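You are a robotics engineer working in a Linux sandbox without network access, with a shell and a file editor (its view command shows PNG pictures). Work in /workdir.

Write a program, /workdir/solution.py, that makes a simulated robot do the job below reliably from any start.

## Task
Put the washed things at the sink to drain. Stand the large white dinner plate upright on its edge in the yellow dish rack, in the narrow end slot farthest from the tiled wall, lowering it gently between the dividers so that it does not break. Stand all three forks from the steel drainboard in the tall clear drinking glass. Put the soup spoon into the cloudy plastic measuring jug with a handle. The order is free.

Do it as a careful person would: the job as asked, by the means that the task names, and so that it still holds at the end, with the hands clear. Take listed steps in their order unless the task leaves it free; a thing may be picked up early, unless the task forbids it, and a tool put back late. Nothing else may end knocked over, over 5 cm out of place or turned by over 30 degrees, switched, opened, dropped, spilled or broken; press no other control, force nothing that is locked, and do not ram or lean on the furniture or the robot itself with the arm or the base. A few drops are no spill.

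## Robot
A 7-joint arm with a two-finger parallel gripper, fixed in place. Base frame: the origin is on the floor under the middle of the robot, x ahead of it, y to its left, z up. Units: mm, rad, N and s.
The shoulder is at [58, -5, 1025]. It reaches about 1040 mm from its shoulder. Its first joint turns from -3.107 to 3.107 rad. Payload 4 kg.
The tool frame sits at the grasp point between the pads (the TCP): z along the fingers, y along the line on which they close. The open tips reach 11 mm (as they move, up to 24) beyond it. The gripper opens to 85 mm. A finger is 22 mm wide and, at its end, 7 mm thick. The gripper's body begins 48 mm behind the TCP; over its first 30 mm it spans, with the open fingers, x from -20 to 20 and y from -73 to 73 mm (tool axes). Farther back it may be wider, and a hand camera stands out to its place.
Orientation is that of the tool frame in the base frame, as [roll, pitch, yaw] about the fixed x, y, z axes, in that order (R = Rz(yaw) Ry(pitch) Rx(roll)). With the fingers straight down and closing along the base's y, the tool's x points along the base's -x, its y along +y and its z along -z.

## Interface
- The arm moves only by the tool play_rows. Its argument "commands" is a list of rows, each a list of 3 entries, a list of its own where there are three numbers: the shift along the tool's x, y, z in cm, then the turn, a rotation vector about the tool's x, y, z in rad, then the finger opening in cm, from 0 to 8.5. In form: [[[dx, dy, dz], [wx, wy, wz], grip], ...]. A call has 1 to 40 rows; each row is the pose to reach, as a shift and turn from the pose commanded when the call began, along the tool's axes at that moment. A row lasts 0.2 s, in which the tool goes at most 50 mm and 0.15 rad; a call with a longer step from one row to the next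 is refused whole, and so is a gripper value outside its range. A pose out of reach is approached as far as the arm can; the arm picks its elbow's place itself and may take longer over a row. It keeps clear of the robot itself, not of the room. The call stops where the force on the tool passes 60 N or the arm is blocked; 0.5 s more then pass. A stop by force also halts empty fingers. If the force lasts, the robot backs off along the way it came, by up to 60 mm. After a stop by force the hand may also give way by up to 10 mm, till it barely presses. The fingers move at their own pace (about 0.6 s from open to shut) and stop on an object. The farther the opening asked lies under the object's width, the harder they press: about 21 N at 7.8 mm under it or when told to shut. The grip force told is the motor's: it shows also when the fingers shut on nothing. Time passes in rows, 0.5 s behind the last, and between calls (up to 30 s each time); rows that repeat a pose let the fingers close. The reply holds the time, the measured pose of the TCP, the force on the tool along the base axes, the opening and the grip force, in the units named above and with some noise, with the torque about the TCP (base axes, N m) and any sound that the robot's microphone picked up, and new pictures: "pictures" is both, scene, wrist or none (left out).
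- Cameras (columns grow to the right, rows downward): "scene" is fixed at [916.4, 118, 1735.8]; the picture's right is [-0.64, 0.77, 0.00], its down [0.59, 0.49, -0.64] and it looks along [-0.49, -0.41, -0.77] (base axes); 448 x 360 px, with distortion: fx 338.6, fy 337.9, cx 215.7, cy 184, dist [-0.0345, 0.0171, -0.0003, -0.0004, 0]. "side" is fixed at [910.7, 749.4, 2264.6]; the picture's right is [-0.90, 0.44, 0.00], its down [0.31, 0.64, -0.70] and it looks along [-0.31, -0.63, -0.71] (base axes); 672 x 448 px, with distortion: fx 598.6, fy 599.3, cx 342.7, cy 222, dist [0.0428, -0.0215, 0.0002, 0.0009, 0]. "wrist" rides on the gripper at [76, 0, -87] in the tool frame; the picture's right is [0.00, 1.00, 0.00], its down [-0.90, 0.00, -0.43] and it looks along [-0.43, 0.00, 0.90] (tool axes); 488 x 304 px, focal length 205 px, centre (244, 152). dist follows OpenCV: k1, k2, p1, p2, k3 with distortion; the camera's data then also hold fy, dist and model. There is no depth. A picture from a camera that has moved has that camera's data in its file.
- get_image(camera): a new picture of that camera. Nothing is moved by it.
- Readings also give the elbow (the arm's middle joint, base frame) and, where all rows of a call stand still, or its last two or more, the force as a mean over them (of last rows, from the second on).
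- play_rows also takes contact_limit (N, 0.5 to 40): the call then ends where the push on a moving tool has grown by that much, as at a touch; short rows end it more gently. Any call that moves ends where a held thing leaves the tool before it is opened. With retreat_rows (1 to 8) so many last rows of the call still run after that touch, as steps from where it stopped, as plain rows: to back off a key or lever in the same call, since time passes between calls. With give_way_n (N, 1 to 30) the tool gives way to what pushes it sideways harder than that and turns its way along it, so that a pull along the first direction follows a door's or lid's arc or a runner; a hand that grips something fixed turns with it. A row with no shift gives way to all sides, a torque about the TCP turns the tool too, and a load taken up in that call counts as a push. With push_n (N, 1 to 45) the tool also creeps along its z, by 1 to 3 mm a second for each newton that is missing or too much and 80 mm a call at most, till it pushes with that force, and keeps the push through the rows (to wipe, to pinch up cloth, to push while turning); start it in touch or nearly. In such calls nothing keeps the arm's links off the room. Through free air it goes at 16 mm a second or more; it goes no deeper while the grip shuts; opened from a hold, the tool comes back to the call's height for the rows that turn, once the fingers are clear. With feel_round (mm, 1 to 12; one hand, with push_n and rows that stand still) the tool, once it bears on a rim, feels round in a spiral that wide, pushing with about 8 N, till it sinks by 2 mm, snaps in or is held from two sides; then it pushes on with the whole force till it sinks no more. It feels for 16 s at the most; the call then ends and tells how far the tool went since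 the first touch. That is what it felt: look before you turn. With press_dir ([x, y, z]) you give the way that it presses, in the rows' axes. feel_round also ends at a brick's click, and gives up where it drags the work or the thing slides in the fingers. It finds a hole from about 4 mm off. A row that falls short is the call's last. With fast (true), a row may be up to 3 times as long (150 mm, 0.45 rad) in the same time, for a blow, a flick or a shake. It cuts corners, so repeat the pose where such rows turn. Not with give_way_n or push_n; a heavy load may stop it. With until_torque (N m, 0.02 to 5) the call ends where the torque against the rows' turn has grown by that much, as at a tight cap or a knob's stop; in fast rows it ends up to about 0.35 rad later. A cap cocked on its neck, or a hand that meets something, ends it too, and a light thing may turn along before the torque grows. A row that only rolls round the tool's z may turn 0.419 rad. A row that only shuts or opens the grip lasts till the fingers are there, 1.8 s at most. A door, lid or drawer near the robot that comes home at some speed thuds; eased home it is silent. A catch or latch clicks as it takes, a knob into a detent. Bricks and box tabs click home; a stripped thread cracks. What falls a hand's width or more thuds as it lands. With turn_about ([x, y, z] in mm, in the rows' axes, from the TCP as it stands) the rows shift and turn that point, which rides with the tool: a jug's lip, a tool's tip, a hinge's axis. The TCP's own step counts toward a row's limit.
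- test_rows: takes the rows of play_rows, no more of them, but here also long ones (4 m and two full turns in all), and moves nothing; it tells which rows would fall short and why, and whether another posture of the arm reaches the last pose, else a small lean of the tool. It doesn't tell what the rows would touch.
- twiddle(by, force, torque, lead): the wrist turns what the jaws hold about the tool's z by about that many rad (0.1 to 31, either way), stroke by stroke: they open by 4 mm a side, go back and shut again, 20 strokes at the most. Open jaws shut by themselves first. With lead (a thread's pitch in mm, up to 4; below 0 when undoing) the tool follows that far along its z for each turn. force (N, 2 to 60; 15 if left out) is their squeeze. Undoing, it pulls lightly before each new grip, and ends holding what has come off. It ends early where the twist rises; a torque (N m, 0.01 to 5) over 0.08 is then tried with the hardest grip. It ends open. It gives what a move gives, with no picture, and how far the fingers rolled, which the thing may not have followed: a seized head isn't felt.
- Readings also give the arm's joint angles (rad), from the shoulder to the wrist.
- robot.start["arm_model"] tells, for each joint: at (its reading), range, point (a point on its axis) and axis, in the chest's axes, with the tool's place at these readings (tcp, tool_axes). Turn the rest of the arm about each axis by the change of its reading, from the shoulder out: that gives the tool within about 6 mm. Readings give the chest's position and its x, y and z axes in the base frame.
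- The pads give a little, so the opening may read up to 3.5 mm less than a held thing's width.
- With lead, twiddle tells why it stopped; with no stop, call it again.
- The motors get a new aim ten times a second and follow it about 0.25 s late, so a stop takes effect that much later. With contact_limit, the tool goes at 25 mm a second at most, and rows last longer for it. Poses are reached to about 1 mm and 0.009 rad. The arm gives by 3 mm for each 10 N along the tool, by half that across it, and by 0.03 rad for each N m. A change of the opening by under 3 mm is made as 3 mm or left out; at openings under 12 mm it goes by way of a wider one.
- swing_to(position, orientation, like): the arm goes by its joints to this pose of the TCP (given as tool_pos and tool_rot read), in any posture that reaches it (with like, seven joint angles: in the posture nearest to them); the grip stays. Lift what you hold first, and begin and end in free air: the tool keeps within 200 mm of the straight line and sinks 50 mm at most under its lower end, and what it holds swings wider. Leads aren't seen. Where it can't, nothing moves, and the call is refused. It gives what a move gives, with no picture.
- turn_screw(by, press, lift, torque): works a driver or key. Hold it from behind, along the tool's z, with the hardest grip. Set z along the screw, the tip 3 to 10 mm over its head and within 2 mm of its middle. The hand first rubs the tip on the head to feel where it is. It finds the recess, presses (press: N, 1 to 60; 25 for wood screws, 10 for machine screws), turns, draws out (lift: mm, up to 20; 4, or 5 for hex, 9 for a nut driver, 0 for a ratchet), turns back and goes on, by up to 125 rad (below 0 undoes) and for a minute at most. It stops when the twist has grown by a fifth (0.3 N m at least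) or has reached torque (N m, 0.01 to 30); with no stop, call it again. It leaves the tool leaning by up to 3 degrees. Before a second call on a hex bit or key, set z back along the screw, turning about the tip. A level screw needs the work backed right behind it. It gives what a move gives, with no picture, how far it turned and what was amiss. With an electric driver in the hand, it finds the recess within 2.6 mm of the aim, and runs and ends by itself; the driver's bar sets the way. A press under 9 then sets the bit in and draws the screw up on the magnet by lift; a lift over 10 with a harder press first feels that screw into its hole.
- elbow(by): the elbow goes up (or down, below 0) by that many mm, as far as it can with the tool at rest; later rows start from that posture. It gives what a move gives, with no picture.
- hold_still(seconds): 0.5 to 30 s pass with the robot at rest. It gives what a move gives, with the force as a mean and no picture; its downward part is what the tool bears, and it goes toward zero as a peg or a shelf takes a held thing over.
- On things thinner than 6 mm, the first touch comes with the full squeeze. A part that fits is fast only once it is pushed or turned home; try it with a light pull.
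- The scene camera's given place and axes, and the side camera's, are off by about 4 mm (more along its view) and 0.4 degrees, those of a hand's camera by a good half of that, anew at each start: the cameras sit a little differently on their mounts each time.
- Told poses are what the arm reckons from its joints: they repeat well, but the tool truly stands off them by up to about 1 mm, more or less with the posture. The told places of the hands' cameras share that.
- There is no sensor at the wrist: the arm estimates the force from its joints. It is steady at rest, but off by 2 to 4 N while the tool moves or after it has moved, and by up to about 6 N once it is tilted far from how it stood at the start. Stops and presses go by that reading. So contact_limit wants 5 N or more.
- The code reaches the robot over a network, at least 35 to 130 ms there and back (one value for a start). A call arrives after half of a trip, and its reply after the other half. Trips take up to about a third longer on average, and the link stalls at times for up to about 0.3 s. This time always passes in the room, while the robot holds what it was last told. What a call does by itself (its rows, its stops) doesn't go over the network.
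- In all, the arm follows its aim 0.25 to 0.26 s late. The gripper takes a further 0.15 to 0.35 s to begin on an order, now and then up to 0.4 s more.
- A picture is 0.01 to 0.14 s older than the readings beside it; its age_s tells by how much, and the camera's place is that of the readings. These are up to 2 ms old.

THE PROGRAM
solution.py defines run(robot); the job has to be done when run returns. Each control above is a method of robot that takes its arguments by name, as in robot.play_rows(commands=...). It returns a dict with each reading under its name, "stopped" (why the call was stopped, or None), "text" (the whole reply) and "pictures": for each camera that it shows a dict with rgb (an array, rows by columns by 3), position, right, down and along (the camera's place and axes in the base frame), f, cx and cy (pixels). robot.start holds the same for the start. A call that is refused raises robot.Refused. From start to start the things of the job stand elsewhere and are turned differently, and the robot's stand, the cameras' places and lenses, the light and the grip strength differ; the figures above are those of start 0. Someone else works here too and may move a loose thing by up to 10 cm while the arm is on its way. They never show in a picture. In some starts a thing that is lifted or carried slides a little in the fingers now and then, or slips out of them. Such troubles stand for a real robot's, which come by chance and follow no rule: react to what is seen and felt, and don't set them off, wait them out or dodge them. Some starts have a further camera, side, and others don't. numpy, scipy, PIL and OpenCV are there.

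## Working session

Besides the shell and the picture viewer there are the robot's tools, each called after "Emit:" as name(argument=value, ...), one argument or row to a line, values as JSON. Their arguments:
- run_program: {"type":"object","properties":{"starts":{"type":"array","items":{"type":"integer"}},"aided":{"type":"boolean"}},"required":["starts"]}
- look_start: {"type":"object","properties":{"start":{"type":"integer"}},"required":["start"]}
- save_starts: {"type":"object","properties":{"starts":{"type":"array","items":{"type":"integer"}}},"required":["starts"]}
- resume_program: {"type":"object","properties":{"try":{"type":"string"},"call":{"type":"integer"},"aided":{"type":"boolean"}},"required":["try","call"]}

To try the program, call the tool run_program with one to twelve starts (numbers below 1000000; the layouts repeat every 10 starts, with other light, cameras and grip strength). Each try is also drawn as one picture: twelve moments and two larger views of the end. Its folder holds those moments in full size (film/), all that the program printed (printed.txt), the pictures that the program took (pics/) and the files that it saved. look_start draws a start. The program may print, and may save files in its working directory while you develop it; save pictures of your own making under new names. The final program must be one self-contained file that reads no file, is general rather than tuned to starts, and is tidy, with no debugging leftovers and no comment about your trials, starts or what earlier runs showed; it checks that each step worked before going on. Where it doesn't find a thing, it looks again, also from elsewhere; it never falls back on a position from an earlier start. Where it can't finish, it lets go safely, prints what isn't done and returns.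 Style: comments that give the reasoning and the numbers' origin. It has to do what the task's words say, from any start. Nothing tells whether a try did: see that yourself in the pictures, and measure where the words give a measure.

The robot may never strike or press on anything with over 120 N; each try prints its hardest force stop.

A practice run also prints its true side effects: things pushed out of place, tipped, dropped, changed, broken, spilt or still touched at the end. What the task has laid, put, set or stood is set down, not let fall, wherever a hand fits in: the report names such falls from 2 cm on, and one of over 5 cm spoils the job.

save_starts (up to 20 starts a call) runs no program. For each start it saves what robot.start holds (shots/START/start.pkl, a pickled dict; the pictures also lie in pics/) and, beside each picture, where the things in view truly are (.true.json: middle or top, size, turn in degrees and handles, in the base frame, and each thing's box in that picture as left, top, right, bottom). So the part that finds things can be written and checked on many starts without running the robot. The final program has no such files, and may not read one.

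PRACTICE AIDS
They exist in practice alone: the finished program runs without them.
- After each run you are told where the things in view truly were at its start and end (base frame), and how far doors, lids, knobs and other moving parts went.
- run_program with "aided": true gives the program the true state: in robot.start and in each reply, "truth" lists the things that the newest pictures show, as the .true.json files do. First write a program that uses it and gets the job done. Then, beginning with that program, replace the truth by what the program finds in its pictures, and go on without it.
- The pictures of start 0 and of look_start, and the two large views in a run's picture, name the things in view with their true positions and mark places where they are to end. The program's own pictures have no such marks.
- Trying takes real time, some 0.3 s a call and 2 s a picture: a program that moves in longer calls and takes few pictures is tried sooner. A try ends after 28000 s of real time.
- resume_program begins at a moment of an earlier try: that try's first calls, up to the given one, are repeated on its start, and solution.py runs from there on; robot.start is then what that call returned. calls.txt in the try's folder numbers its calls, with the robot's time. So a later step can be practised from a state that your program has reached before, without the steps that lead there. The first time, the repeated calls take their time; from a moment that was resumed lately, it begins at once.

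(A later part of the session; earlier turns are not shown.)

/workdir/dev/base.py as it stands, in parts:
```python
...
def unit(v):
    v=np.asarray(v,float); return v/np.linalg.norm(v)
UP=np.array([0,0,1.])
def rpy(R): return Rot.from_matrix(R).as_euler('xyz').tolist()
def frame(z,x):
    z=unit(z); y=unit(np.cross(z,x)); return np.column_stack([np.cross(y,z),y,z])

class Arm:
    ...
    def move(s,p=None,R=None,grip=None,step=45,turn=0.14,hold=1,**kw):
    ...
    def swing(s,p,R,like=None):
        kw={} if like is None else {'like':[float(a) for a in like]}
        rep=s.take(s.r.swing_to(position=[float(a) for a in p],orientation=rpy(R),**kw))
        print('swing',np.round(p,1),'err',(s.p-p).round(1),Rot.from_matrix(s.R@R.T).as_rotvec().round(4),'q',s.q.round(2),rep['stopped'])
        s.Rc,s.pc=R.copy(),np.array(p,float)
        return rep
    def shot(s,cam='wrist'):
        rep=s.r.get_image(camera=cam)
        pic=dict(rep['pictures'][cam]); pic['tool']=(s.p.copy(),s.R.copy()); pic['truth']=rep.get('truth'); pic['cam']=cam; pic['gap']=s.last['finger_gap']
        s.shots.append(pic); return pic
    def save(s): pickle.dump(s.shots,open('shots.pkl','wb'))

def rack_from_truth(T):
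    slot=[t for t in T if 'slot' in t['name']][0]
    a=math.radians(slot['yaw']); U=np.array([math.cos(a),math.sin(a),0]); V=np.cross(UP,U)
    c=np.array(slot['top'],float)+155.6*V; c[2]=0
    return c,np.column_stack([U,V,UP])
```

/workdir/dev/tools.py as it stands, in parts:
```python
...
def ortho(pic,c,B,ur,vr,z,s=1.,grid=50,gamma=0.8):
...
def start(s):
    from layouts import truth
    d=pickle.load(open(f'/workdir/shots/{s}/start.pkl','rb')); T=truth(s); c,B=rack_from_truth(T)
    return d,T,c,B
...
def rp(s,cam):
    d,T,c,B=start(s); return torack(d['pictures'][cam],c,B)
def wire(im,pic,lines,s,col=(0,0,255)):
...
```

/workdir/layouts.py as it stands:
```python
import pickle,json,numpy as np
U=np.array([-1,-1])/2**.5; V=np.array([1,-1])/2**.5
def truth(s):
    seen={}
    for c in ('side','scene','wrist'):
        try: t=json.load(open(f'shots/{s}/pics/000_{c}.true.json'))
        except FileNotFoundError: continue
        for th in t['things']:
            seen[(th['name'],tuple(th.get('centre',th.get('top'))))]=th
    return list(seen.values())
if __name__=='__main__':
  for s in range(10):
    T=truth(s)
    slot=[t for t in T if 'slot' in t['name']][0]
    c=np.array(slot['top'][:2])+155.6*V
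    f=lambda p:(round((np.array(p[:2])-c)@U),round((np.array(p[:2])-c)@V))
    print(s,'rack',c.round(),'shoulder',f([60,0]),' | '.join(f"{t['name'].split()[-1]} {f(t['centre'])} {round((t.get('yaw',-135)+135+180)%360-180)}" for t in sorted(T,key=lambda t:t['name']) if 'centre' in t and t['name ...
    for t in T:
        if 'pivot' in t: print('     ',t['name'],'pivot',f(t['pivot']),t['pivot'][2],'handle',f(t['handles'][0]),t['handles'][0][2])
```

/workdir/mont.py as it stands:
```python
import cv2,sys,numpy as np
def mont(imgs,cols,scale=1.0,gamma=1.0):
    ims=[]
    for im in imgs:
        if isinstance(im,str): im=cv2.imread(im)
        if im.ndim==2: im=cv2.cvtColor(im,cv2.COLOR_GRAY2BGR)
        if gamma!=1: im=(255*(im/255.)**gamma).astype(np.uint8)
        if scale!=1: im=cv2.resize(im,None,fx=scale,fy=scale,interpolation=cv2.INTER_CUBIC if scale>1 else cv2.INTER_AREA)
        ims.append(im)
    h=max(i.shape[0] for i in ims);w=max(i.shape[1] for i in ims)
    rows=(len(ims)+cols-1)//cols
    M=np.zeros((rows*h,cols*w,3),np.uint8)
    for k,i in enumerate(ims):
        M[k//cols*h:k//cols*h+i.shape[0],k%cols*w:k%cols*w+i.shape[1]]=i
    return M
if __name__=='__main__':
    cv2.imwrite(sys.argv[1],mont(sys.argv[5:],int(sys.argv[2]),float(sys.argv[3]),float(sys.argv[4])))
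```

View /workdir/viz/a.png

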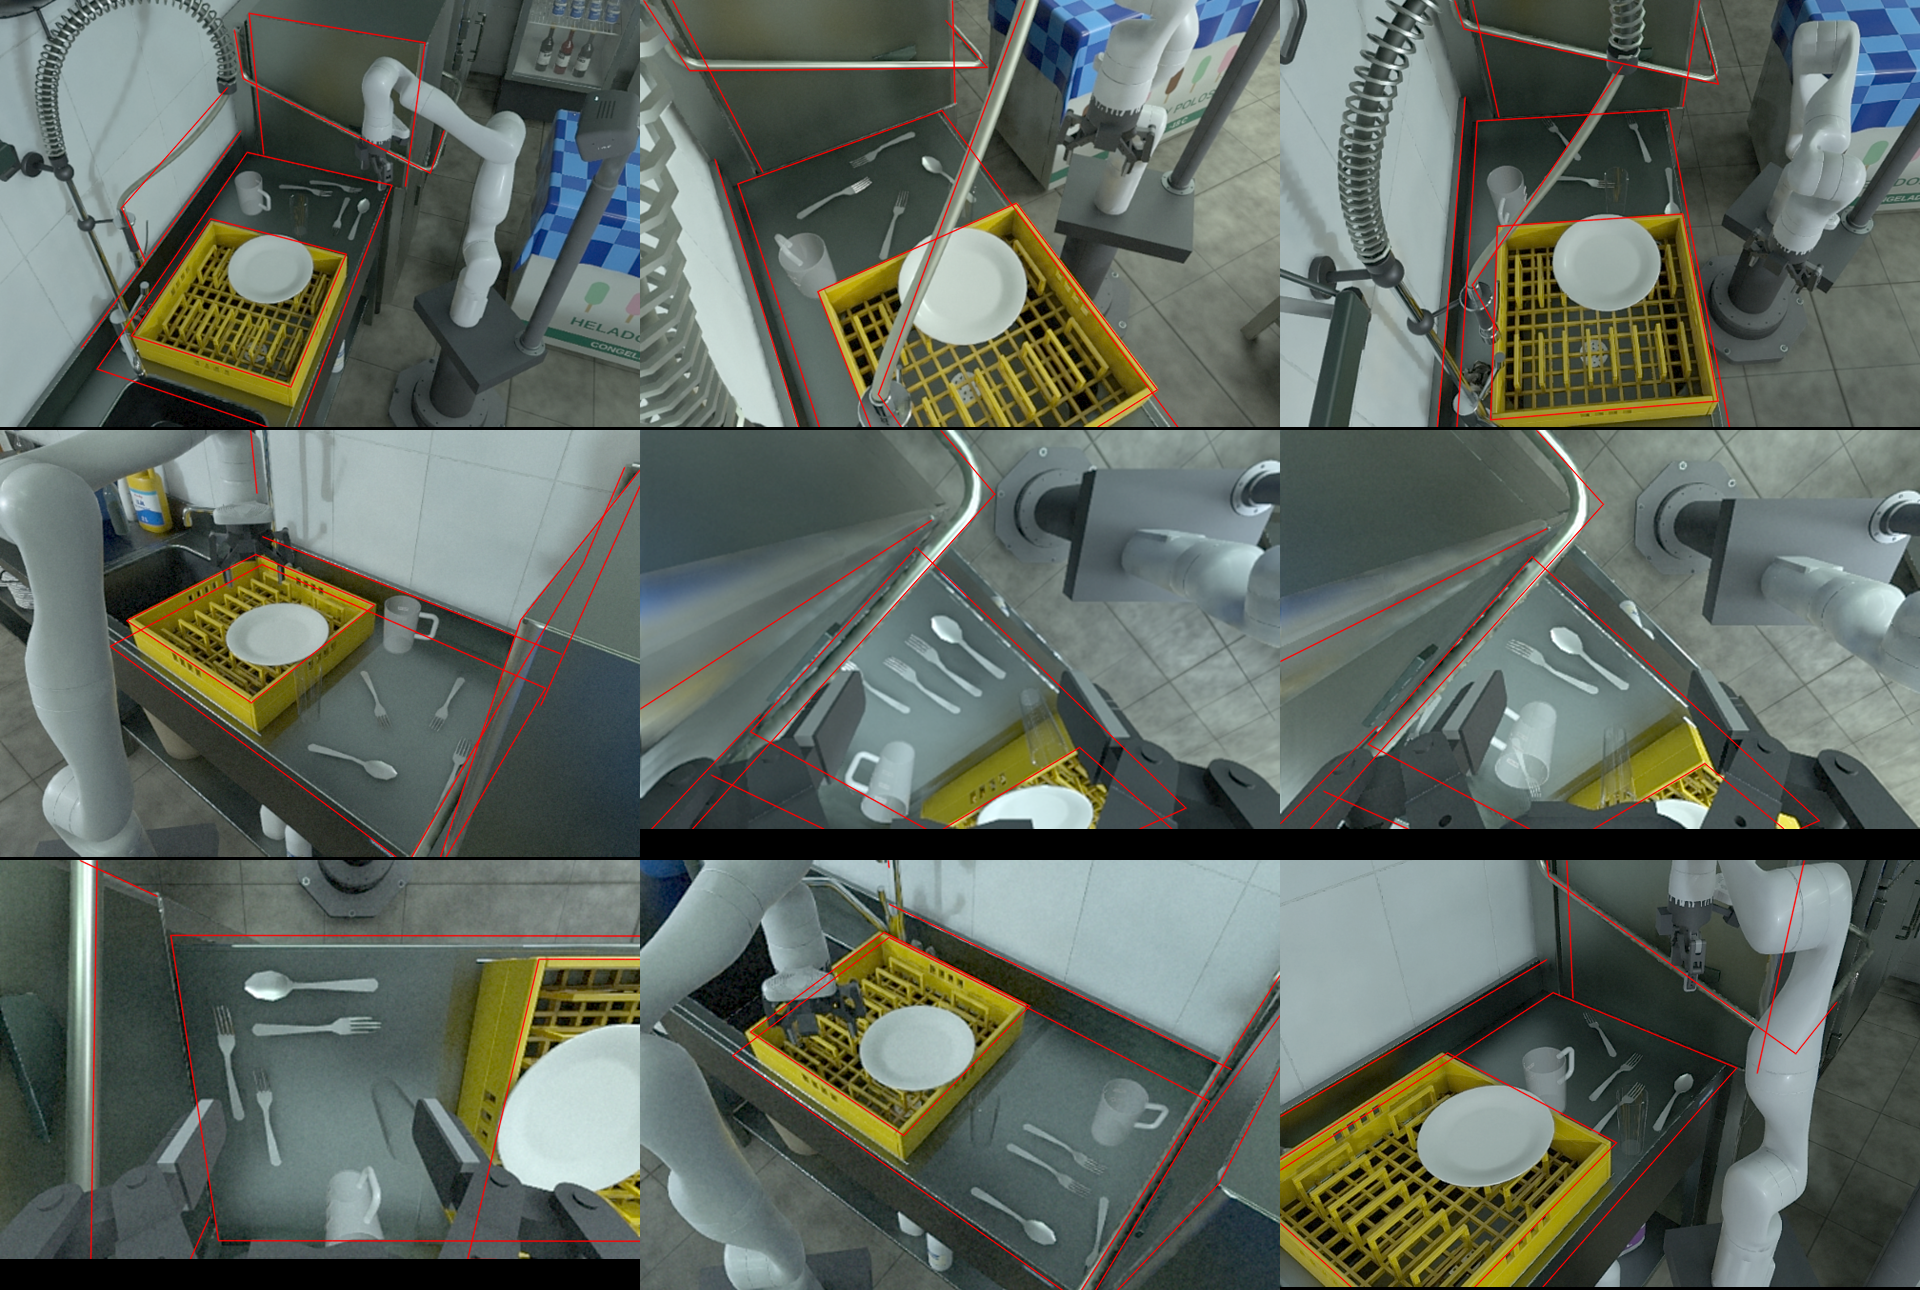

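```bash
cd /workdir
cat > dev/kin.py <<'E'
def turns(axis, angle):
    """Rotation matrices about one unit axis, one for each angle."""
    k = np.cross(np.eye(3), axis)
    angle = np.asarray(angle, float)[..., None, None]
    return np.eye(3) + np.sin(angle) * k + (1 - np.cos(angle)) * (k @ k)


class Chain:
    """The arm's kinematics, for many postures at once."""

    def __init__(self, start):
        model = start["arm_model"]
        chest, axes = np.array(start["chest position"]), np.array(start["chest axes"])
        self.low, self.high = np.array(model["range"]).T
        self.points = chest + np.array(model["point"] + [model["tcp"]]) @ axes
        self.axes = np.array([unit(a) for a in np.array(model["axis"]) @ axes])
        self.tool = Rot.from_matrix((np.array(model["tool_axes"]) @ axes).T).as_matrix()
        points, links = self.links(-np.array(model["at"]))
        self.axes = np.einsum("jab,jb->ja", links, self.axes)
        self.points, self.tool = points, links[6] @ self.tool

    def links(self, q):
        q = np.asarray(q, float)
        turn = np.broadcast_to(np.eye(3), q.shape[:-1] + (3, 3))
        points, links = [np.broadcast_to(self.points[0], q.shape[:-1] + (3,))], []
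        for j in range(q.shape[-1]):
            turn = turn @ turns(self.axes[j], q[..., j])
            links.append(turn)
            points.append(points[-1] + turn @ (self.points[j + 1] - self.points[j]))
        return np.stack(points, -2), np.stack(links, -3)

    def pose(self, q):
        points, links = self.links(q)
        return points[..., 7, :], links[..., 6, :, :] @ self.tool

    def solve(self, p, R, swivel, branch):
        p, R = np.asarray(p, float), np.asarray(R, float)
        wrist = p + R @ (self.tool.T @ (self.points[5] - self.points[7]))
        reach = wrist - self.points[1]
        shape = np.broadcast_shapes(reach.shape[:-1], np.shape(swivel), np.shape(branch))
        upper, fore = (np.linalg.norm(self.points[j + 2] - self.points[j]) for j in (1, 3))
        far = np.linalg.norm(reach, axis=-1)
        q = np.zeros(shape + (5,))
        q[..., 2] = swivel
        q[..., 3] = np.arccos(np.clip((far ** 2 - upper ** 2 - fore ** 2) / (2 * upper * fore), -0.95, 0.98))
        ahead, aside = fore * np.sin(q[..., 3]) * np.cos(q[..., 2]), -fore * np.sin(q[..., 3]) * np.sin(q[..., 2])
        up = upper + fore * np.cos(q[..., 3])
        q[..., 1] = np.arccos(np.clip(reach[..., 2] / np.hypot(up, ahead), -1, 1)) - np.arctan2(ahead, up)
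        q[..., 0] = (np.arctan2(reach[..., 1], reach[..., 0])
                     - np.arctan2(aside, up * np.sin(q[..., 1]) + ahead * np.cos(q[..., 1])))
        free = [0, 1, 3]
        for _ in range(4):
            points, links = self.links(q)
            jac = np.stack([np.cross(links[..., j, :, :] @ self.axes[j], points[..., 5, :] - points[..., j, :])
                            for j in free], -1)
            jac_t = np.swapaxes(jac, -1, -2)
            step = np.linalg.solve(jac_t @ jac + 10 * np.eye(3), jac_t @ (wrist - points[..., 5, :])[..., None])
            q[..., free] += np.clip(step[..., 0], -0.3, 0.3)
        points, links = self.links(q)
        roll, bend = self.axes[4], self.axes[5]
        basis = frame(roll, np.cross(bend, roll))
        m = basis.T @ np.swapaxes(links[..., 3, :, :], -1, -2) @ R @ self.tool.T @ basis
        q5 = np.arctan2(branch * m[..., 1, 2], branch * m[..., 0, 2])
        q6 = branch * np.arccos(np.clip(m[..., 2, 2], -1, 1))
        q7 = np.sign(self.axes[6] @ roll) * np.arctan2(branch * m[..., 2, 1], -branch * m[..., 2, 0])
        q = np.concatenate([q[..., :4], np.stack([q5, q6, q7], -1)], -1)
        spare = np.minimum(q - self.low, self.high - q).min(-1)
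        return q, np.where(np.linalg.norm(points[..., 5, :] - wrist, axis=-1) < 1, spare, -1.0)
E
cat > t.py <<'E'
from dev.tools import *
exec(open('dev/kin.py').read())
import re,time
d,T,c,B=start(0); K=Chain(d)
print(K.points.round(1),K.axes.round(3),K.tool.round(3))
for s in (0,1,6,14):
    d2=start(s)[0]; p,R=K.pose(d2['joint angles']); print((p-d2['tool_pos']).round(1),Rot.from_matrix(R@Rot.from_euler('xyz',d2['tool_rot']).as_matrix().T).as_rotvec().round(4))
p,R=K.pose([-0.806, 0.634, 0.915, 0.723, -0.443, 2.051, -2.487]); print(p,rpy(R))
q=np.random.uniform(K.low,K.high,(5000,7)); q[:,0]=np.random.uniform(-1.5,1.5,5000); q[:,1]=np.random.uniform(0.1,1.5,5000); q[:,2]=np.random.uniform(-1.8,1.8,5000)
p,R=K.pose(q); t=time.time(); q2,sp=K.solve(p,R,q[:,2],np.sign(q[:,5])); print(time.time()-t)
print((sp>0).mean(),(abs(q2-q).max(1)<.02).mean()); p2,R2=K.pose(q2); print(abs(p2-p)[sp>0].max(),abs(R2-R)[sp>0].max())
E
python3 t.py
```

```text
[[ 6.0000e+01  1.0000e-01  8.9640e+02]
 [ 6.0000e+01 -5.3000e+00  1.0248e+03]
 [ 6.0000e+01 -1.1600e+01  1.2352e+03]
 [ 6.0000e+01 -5.2000e+00  1.4456e+03]
 [ 6.0000e+01  1.1000e+00  1.6540e+03]
 [ 6.0000e+01  1.3000e+00  1.7599e+03]
 [ 6.0000e+01  1.4000e+00  1.9273e+03]
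 [ 6.0000e+01  1.4000e+00  2.0694e+03]] [[ 0.  0.  1.]
 [-0.  1.  0.]
 [ 0.  0. -1.]
 [-0.  1.  0.]
 [-0. -0. -1.]
 [-0.  1. -0.]
 [ 0. -0. -1.]] [[-1.  0. -0.]
 [-0. -1.  0.]
 [-0.  0.  1.]]
[ 0.2 -0.1 -0.2] [0.0012 0.0006 0.0005]
[ 0.1 -0.2 -0.4] [-0.0001 -0.001   0.0001]
[-0.6  0.5 -0.2] [ 0.0006  0.0004 -0.0013]
[-0.   0.1  0.3] [-0.001  -0.0007  0.003 ]
[ 255.59629856 -447.97897375 1165.68156879] [3.1408556110539827, -0.13185346186386315, 2.3565584883231985]
0.03527021408081055
0.9956 0.976
0.5688838763655895 0.0001742699854497473
```

```bash
cd /workdir && cat > dev/x.py <<'E'
class X(Arm):
    def __init__(s,robot):
        super().__init__(robot); s.K=Chain(robot.start)
        s.T=robot.start.get('truth')
        if s.T: s.c,s.B=rack_from_truth(s.T)
    def W(s,*p): return s.c+s.B@np.array(p,float)
    def D(s,*p): return s.B@np.array(p,float)
    def best(s,p,R,near=None):
        sw,br=np.meshgrid(np.linspace(-1.8,1.8,19),[1,-1])
        q,sp=s.K.solve(p,R,sw.ravel(),br.ravel())
        cost=np.linalg.norm(q-(s.q if near is None else near),axis=1)+abs(q[:,2])-5*np.minimum(sp,.3)+100*(sp<0.02)
        k=cost.argmin(); return q[k] if sp[k]>=0.02 else None
    def goto(s,p,R,q=None):
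        q=s.best(p,R) if q is None else q
        if q is None: print('no ik',p); return False
        t=s.last['time']
        try: s.swing(p,R,q)
        except s.r.Refused as e: print('refused',e); return False
        print('   wanted',q.round(2),'dt',round(s.last['time']-t,1)); return True
    def tell(s,name,cam='scene'):
        pic=s.shot(cam)
        for t in pic['truth']:
            if name in t['name'] and 'centre' in t:
                print('   TRUE',t['name'],(s.B.T@(t['centre']-s.c)).round(),'yaw',t['yaw']+135,'tilt',t['tilt'],t['foot_top_z'],'in tool',(s.R.T@(t['centre']-s.p)).round())
E
cat > dev/e2.py <<'E'
def run(robot):
    a=X(robot); W,D=a.W,a.D
    try:
        cam=robot.start['pictures']['side']; print(cam['position'],cam['along'])
        p=cam['position']+480*cam['along']; print(a.B.T@(p-a.c))
        h=unit([cam['along'][0],cam['along'][1],0]); r=cam['right']
        p=p-60*cam['down']*-1
        for z,x in ((cam['down'],r),(cam['down'],-r),(cam['down'],cam['along']),(-UP,r),(-UP,-r),(-UP,h),(-UP,-h)):
            if a.goto(p,frame(z,x)):
                a.move(grip=85); a.shot('side'); a.move(grip=0,hold=0); a.shot('side'); a.shot()
        print(a.last['text'])
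        a.move(grip=85,hold=0)
        a.goto(W(431,-250,1100),frame(-UP,D(0,-1,0)))
        a.move(W(431,-100,1100)); a.shot()
        a.goto(W(431,-100,1100),frame(-UP,D(0,-1,0)))
        a.move(W(400,30,1050)); a.shot()
        a.move(W(400,30,930)); a.shot()
        R=frame(D(0,.34,-.94),D(0,-1,0))
        a.move(W(400,0,890),R); a.shot()
        R=frame(D(0,.6,-.8),D(0,-1,0))
        a.move(W(420,-10,900),R); a.shot()
        a.move(W(420,-10,1050),R); a.shot()
    finally: a.save()
E
cat dev/base.py dev/kin.py dev/x.py dev/e2.py > solution.py
```

```text
(no output)
```

Emit:
run_program(
  starts=[1],
  aided=true,
)

```text
start 1: the program ran to its end; ended at 58 s after 33 calls; force stops 0; side effects: none; picture: runs/003_start1/film.png
truly, at the start (base frame, mm): dinner plate middle [523.0, -283.0, 945.0], turned -135.0 degrees; dish rack's front slot top [510.0, -116.0, 861.0], turned -135.0 degrees; fork middle [341.0, -670.0, 857.0], turned 142.0 degrees; tall glass middle [329.0, -343.0, 925.0], turned -131.0 degrees; fork middle [371.0, -501.0, 857.0], turned -174.0 degrees; fork middle [151.0, -618.0, 857.0], turned -34.0 degrees; soup spoon middle [204.0, -419.0, 857.0], turned -120.0 degrees; measuring jug middle [555.0, -626.0, 915.0], turned 69.0 degrees; dish rack middle [620.0, -226.0, 900.0], turned -135.0 degrees; spray gun lever middle [828.0, -257.0, 1258.0], turned to -0.0 degrees (shut 0.0, open 11.0)
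truly, at the end (base frame, mm): dinner plate middle [523.0, -283.0, 945.0], turned -135.0 degrees; dish rack's front slot top [510.0, -116.0, 861.0], turned -135.0 degrees; fork middle [341.0, -670.0, 857.0], turned 142.0 degrees; tall glass middle [329.0, -343.0, 925.0], turned -131.0 degrees; fork middle [371.0, -501.0, 857.0], turned -174.0 degrees; fork middle [151.0, -618.0, 857.0], turned -34.0 degrees; soup spoon middle [204.0, -419.0, 857.0], turned -120.0 degrees; measuring jug middle [555.0, -626.0, 915.0], turned 69.0 degrees
truly, parts that move: spray gun lever turns from 0 (shut) to 11 (open) degrees: -0 at the start, -0 to -0 on the way, -0 at the end
-0.001   0.0022  0.0008] F [0.8, 0.2, -2.7] [-0.07, 0.23, 0.05] gap 85.2 0.0 q [-1.07  0.2   0.25  1.13  0.65  2.    1.44] None
move [ -10.  -348.9 1274. ] err [-0.1 -0.2  0.1] [-0.001   0.0022  0.0008] F [0.8, 0.3, -2.7] [-0.07, 0.24, 0.07] gap 0.0 27.9 q [-1.07  0.2   0.25  1.13  0.65  2.    1.44] None
no ik [ -10.04 -348.9  1274.03]
no ik [ -10.04 -348.9  1274.03]
no ik [ -10.04 -348.9  1274.03]
no ik [ -10.04 -348.9  1274.03]
time: 33.2
tool_pos: [-10.1, -349.1, 1274.1]
tool_rot: [3.14, 0.686, -0.11]
contact_force: [0.8, 0.3, -2.7]
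mean force: [0.81, 0.22, -2.67]
ft_torque: [-0.07, 0.24, 0.07]
finger_gap: 0.0
grip_force: 27.9
joint angles: [-1.068, 0.202, 0.25, 1.126, 0.653, 2.0, 1.435]
elbow: [97.0, -78.0, 1436.9]
joints allow a turn about the tool's z of: [4.538, -1.571]
chest position: [0.0, 0.1, 1024.7]
chest axes: [[1.0, 0.0, 0.0], [0.0, 1.0, 0.0], [0.0, 0.0, 1.0]]
move [ -10.  -348.9 1274. ] err [-0.1 -0.2  0.1] [-0.001   0.0022  0.0008] F [0.9, 0.2, -2.7] [-0.07, 0.23, 0.04] gap 85.2 0.0 q [-1.07  0.2   0.25  1.13  0.65  2.    1.44] None
swing [ 138.5 -354.  1100. ] err [0.  0.1 0.1] [-0.0026  0.0054  0.0038] q [-1.26  0.12  0.1   1.56 -0.01  1.46 -2.56] None
   wanted [-1.36  0.12  0.    1.56  0.    1.47 -2.57] dt 12.3
move [ 244.6 -460.1 1100. ] err [0.8 0.2 0.1] [0.0003 0.0054 0.0038] F [0.4, 0.3, -0.6] [0.05, 0.01, -0.11] gap 85.2 0.0 q [-1.17  0.45  0.04  1.11 -0.01  1.59 -2.72] None
swing [ 244.6 -460.1 1100. ] err [0.4 0.4 0.4] [-0.0011  0.004   0.0038] q [-1.17  0.44  0.03  1.11 -0.01  1.59 -2.72] None
   wanted [-1.19  0.45  0.    1.11  0.    1.59 -2.74] dt 1.1
move [ 358.4 -530.1 1050. ] err [-0.2  0.4 -0.5] [ 0.0025 -0.0025  0.0018] F [-0.4, 0.8, -0.5] [-0.03, 0.03, -0.05] gap 85.2 0.1 q [-1.04  0.78  0.06  0.68 -0.04  1.68 -2.84] None
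move [ 358.4 -530.1  930. ] err [-0.6 -0.   0.5] [ 0.0025 -0.0025  0.0018] F [0.4, 0.9, 0.8] [-0.12, 0.03, -0.02] gap 85.2 0.0 q [-1.04  0.8   0.05  1.01 -0.04  1.33 -2.84] None
move [ 337.2 -508.9  890. ] err [-0.4  0.5  0.7] [ 0.0011  0.0019 -0.0024] F [-1.1, 0.8, 0.3] [-0.09, -0.05, -0.17] gap 85.2 0.1 q [-1.06  0.58  0.12  1.66 -0.34  0.61 -2.53] None
move [ 316.  -515.9  900. ] err [0.1 0.1 0.1] [ 0.0011  0.0052 -0.0023] F [-0.4, 1.0, 1.4] [0.03, 0.05, -0.15] gap 85.2 0.1 q [-1.53  0.55 -0.38  1.94 -0.61  0.13 -2.08] None
move [ 316.  -515.9 1050. ] err [-0.3  0.3  0.2] [ 0.0002  0.002  -0.0011] F [-1.2, 0.8, 1.6] [0.14, -0.05, -0.09] gap 85.2 0.0 q [-1.3   0.29 -0.05  1.71 -0.46  0.61 -2.36] None
```

```bash
cd /workdir && grep -E '^(swing|   wanted|refused)' runs/003_start1/printed.txt | cut -c1-200; cat > t.py <<'E'
from dev.tools import *
S=pickle.load(open('runs/003_start1/shots.pkl','rb'))
ims=[]
for p in S:
    if p['cam']!='side': continue
    tp,R=p['tool']; s=2
    im=bgr(p,s,.5)
    L=[]
    for z in (24,0,-48,-100,-142,-200): L+= [[tp+R@(x,0,z) for x in (-100,100)],[tp+R@(0,y,z) for y in (-73,73)]]
    for x in (-40,0,40,76): L.append([tp+R@(x,0,z) for z in (24,-200)])
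    wire(im,p,L,s); ims.append(im[:800,300:1050])
cv2.imwrite('viz/a.png',mont(ims,3,0.85))
cv2.imwrite('viz/b.png',mont([bgr(p,1.3) for p in S[-6:]],3))
E
python3 t.py
```

```text
swing [ -10.  -348.9 1274. ] err [-0.3  0.   0.5] [-0.0002 -0.0013 -0.0005] q [-1.09  0.2   0.23  1.12  0.65  2.   -0.14] None
   wanted [-1.11  0.2   0.2   1.12  0.66  2.01 -0.14] dt 7.4
swing [ -10.  -348.9 1274. ] err [-0.2  0.1  0.5] [-0.0034 -0.003   0.0009] q [-1.1   0.2   0.2   1.12  0.66  2.    3.  ] None
   wanted [-1.1   0.2   0.2   1.12  0.66  2.01  3.  ] dt 10.0
swing [ -10.  -348.9 1274. ] err [ 0.  -0.3 -0. ] [-0.001   0.0022  0.0008] q [-1.07  0.2   0.25  1.13  0.65  2.    1.44] None
   wanted [-1.11  0.2   0.2   1.12  0.66  2.01  1.43] dt 5.6
swing [ 138.5 -354.  1100. ] err [0.  0.1 0.1] [-0.0026  0.0054  0.0038] q [-1.26  0.12  0.1   1.56 -0.01  1.46 -2.56] None
   wanted [-1.36  0.12  0.    1.56  0.    1.47 -2.57] dt 12.3
swing [ 244.6 -460.1 1100. ] err [0.4 0.4 0.4] [-0.0011  0.004   0.0038] q [-1.17  0.44  0.03  1.11 -0.01  1.59 -2.72] None
   wanted [-1.19  0.45  0.    1.11  0.    1.59 -2.74] dt 1.1
```

View /workdir/viz/a.png

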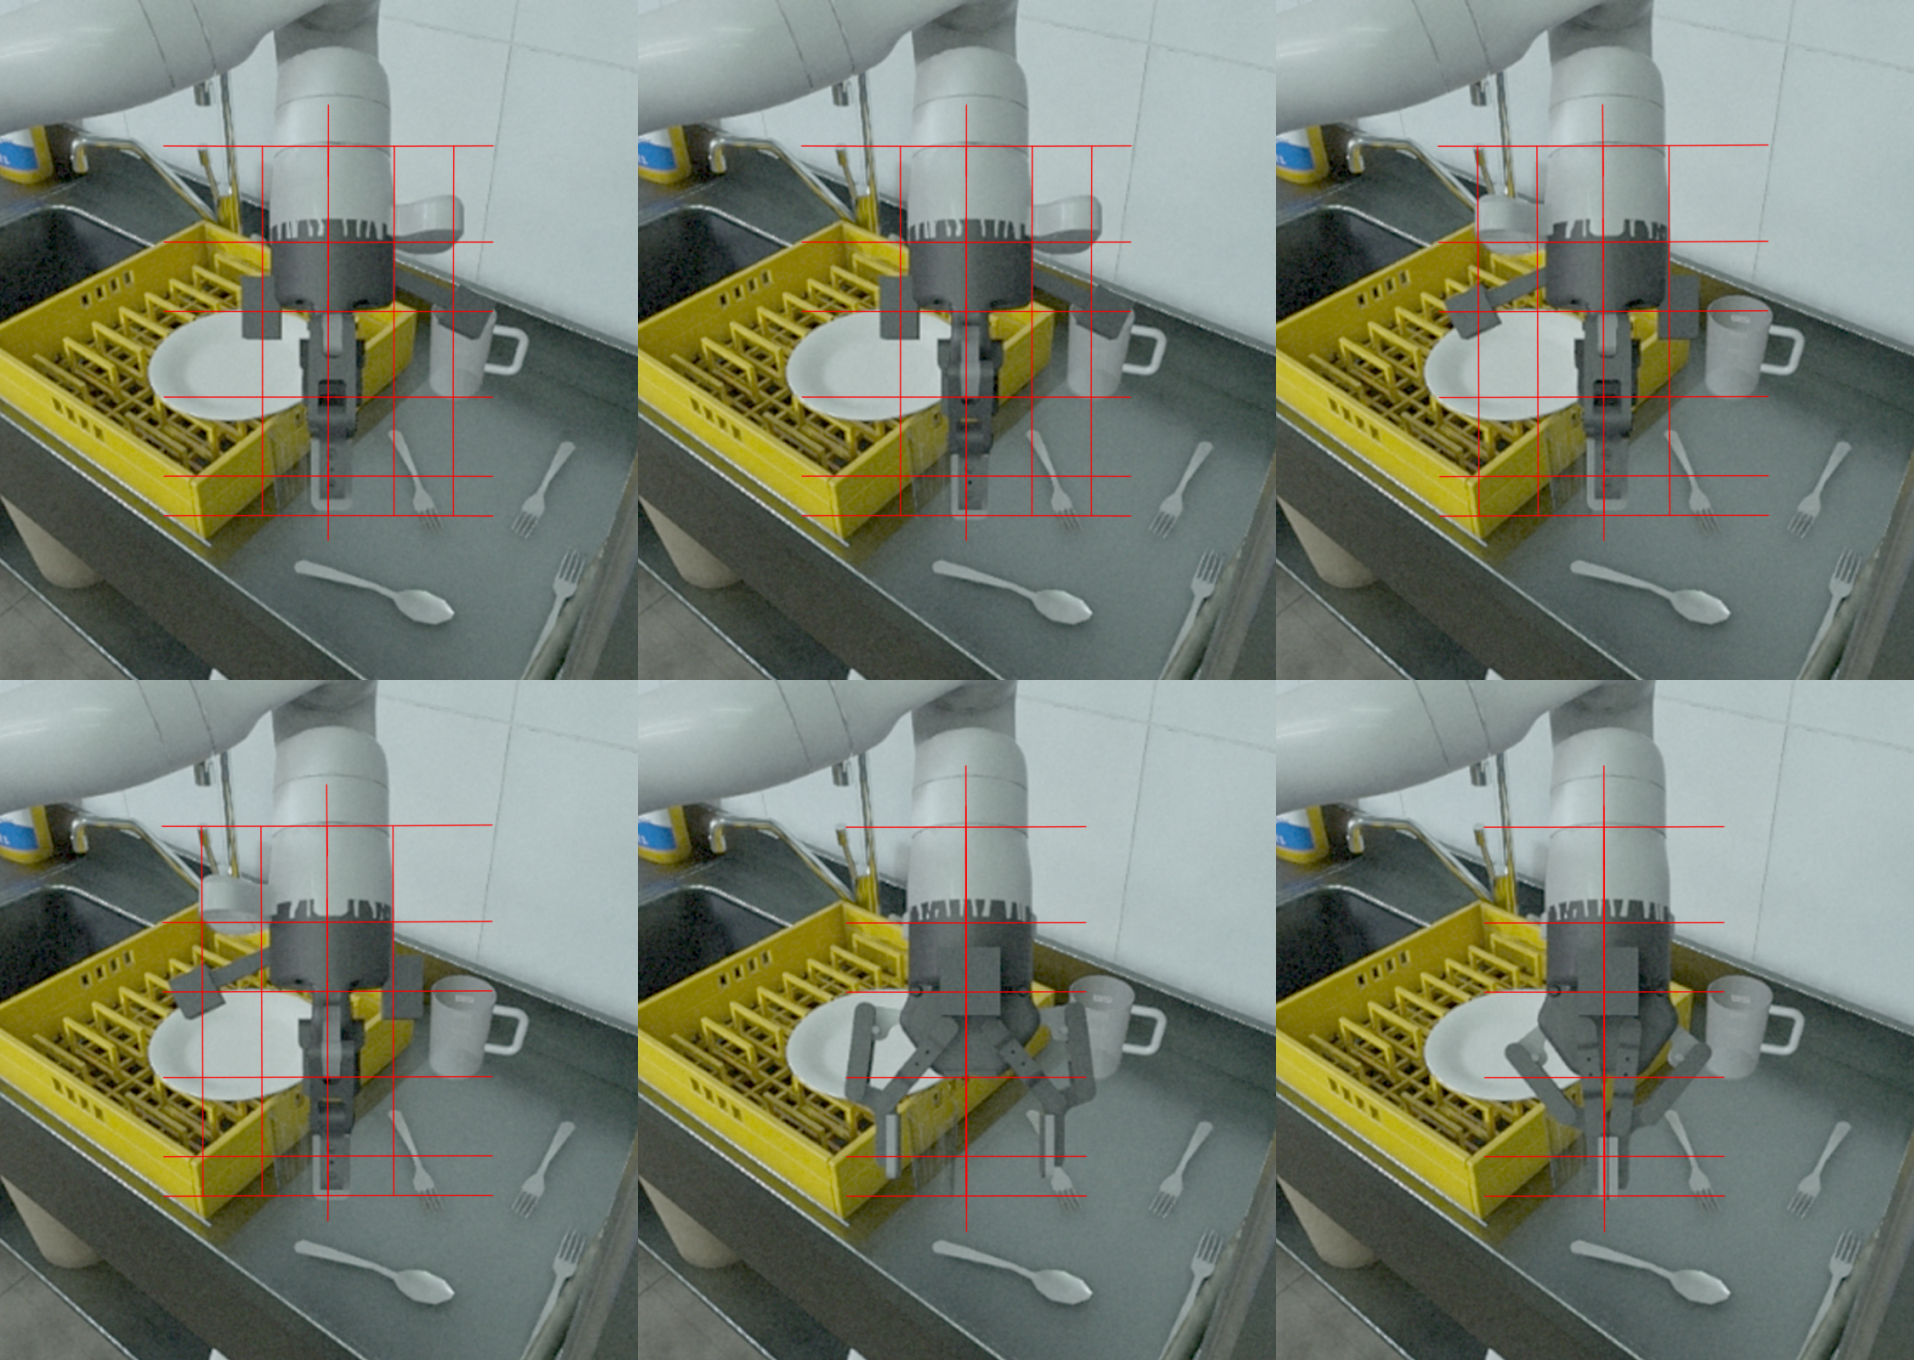

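View /workdir/viz/b.png

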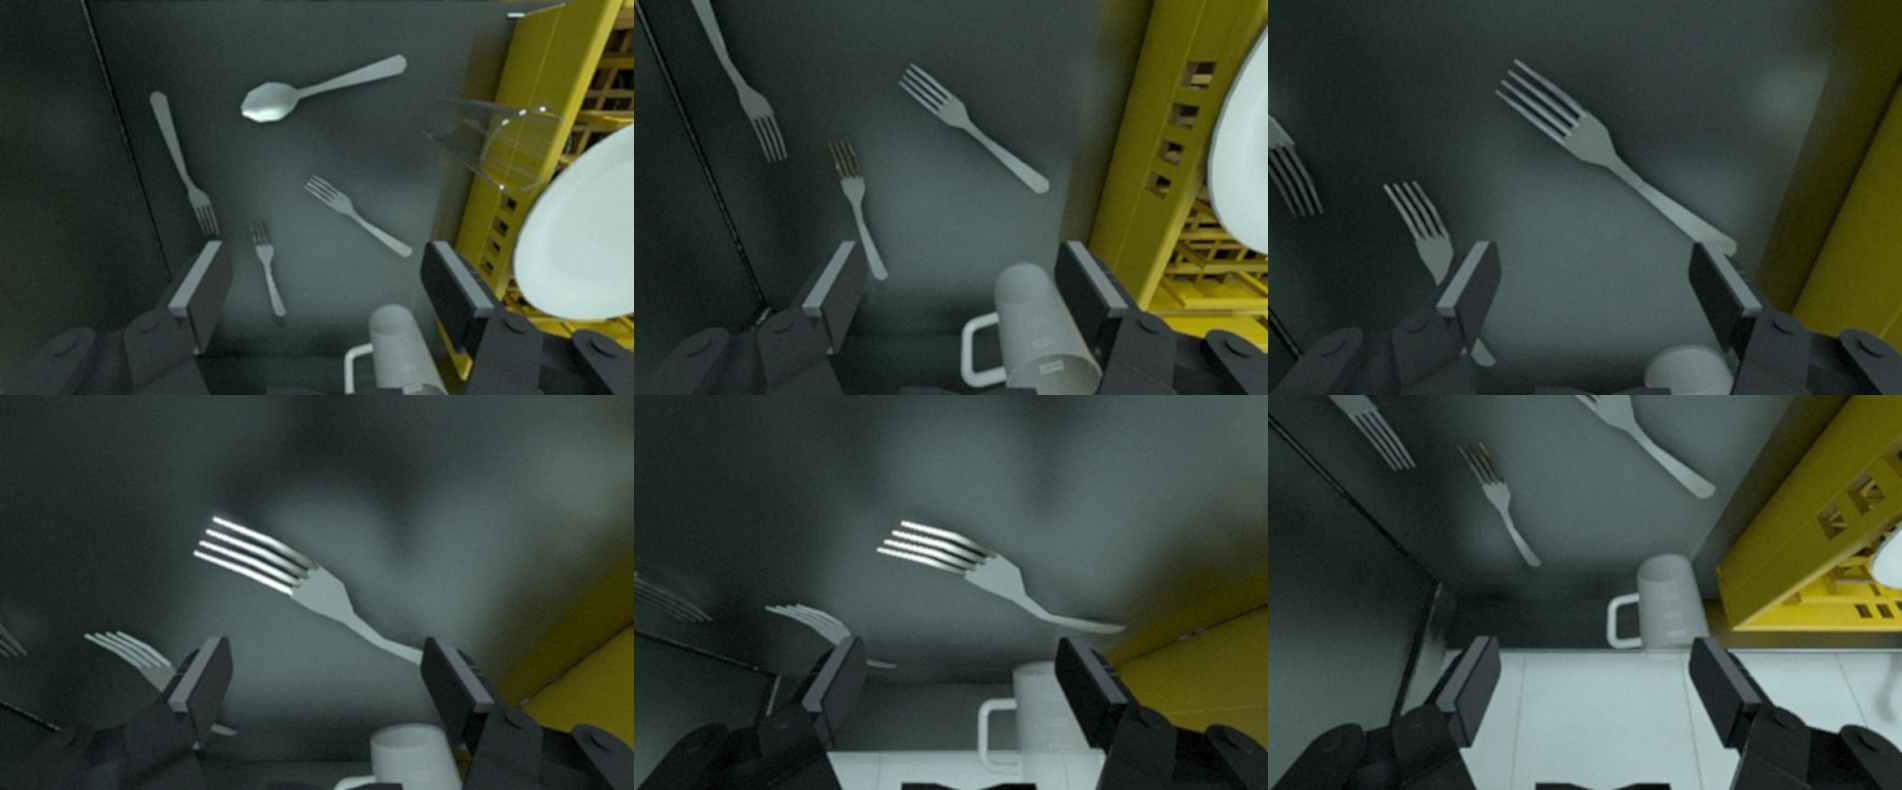

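```bash
cd /workdir
cat > t.py <<'E'
from dev.tools import *
from scipy.ndimage import map_coordinates,gaussian_filter1d
S=pickle.load(open('runs/002_start0/shots.pkl','rb'))
S1=pickle.load(open('runs/003_start1/shots.pkl','rb'))
def fr(cen,yaw):
    a=np.radians(yaw); U=np.array([np.cos(a),np.sin(a),0]); return np.array([*cen,0.]),np.column_stack([U,np.cross(UP,U),UP])
ims=[]
for views,cen,yaw in (([S[i] for i in (12,13,14)],(266,-466),48),([S[i] for i in (12,13,14)],(219,-425),-135),(S1[-5:-1],(371,-501),-174)):
    c,B=fr(cen,yaw)
    for p in views:
        im=ortho(p,c,B,(-110,110),(-30,30),850,4,10); cv2.putText(im,str((B.T@(p['position']-c)).round()),(300,230),0,.6,(255,255,255)); ims.append(im)
cv2.imwrite('viz/a.png',mont(ims,2))
E
python3 t.py
```

```text
(no output)
```

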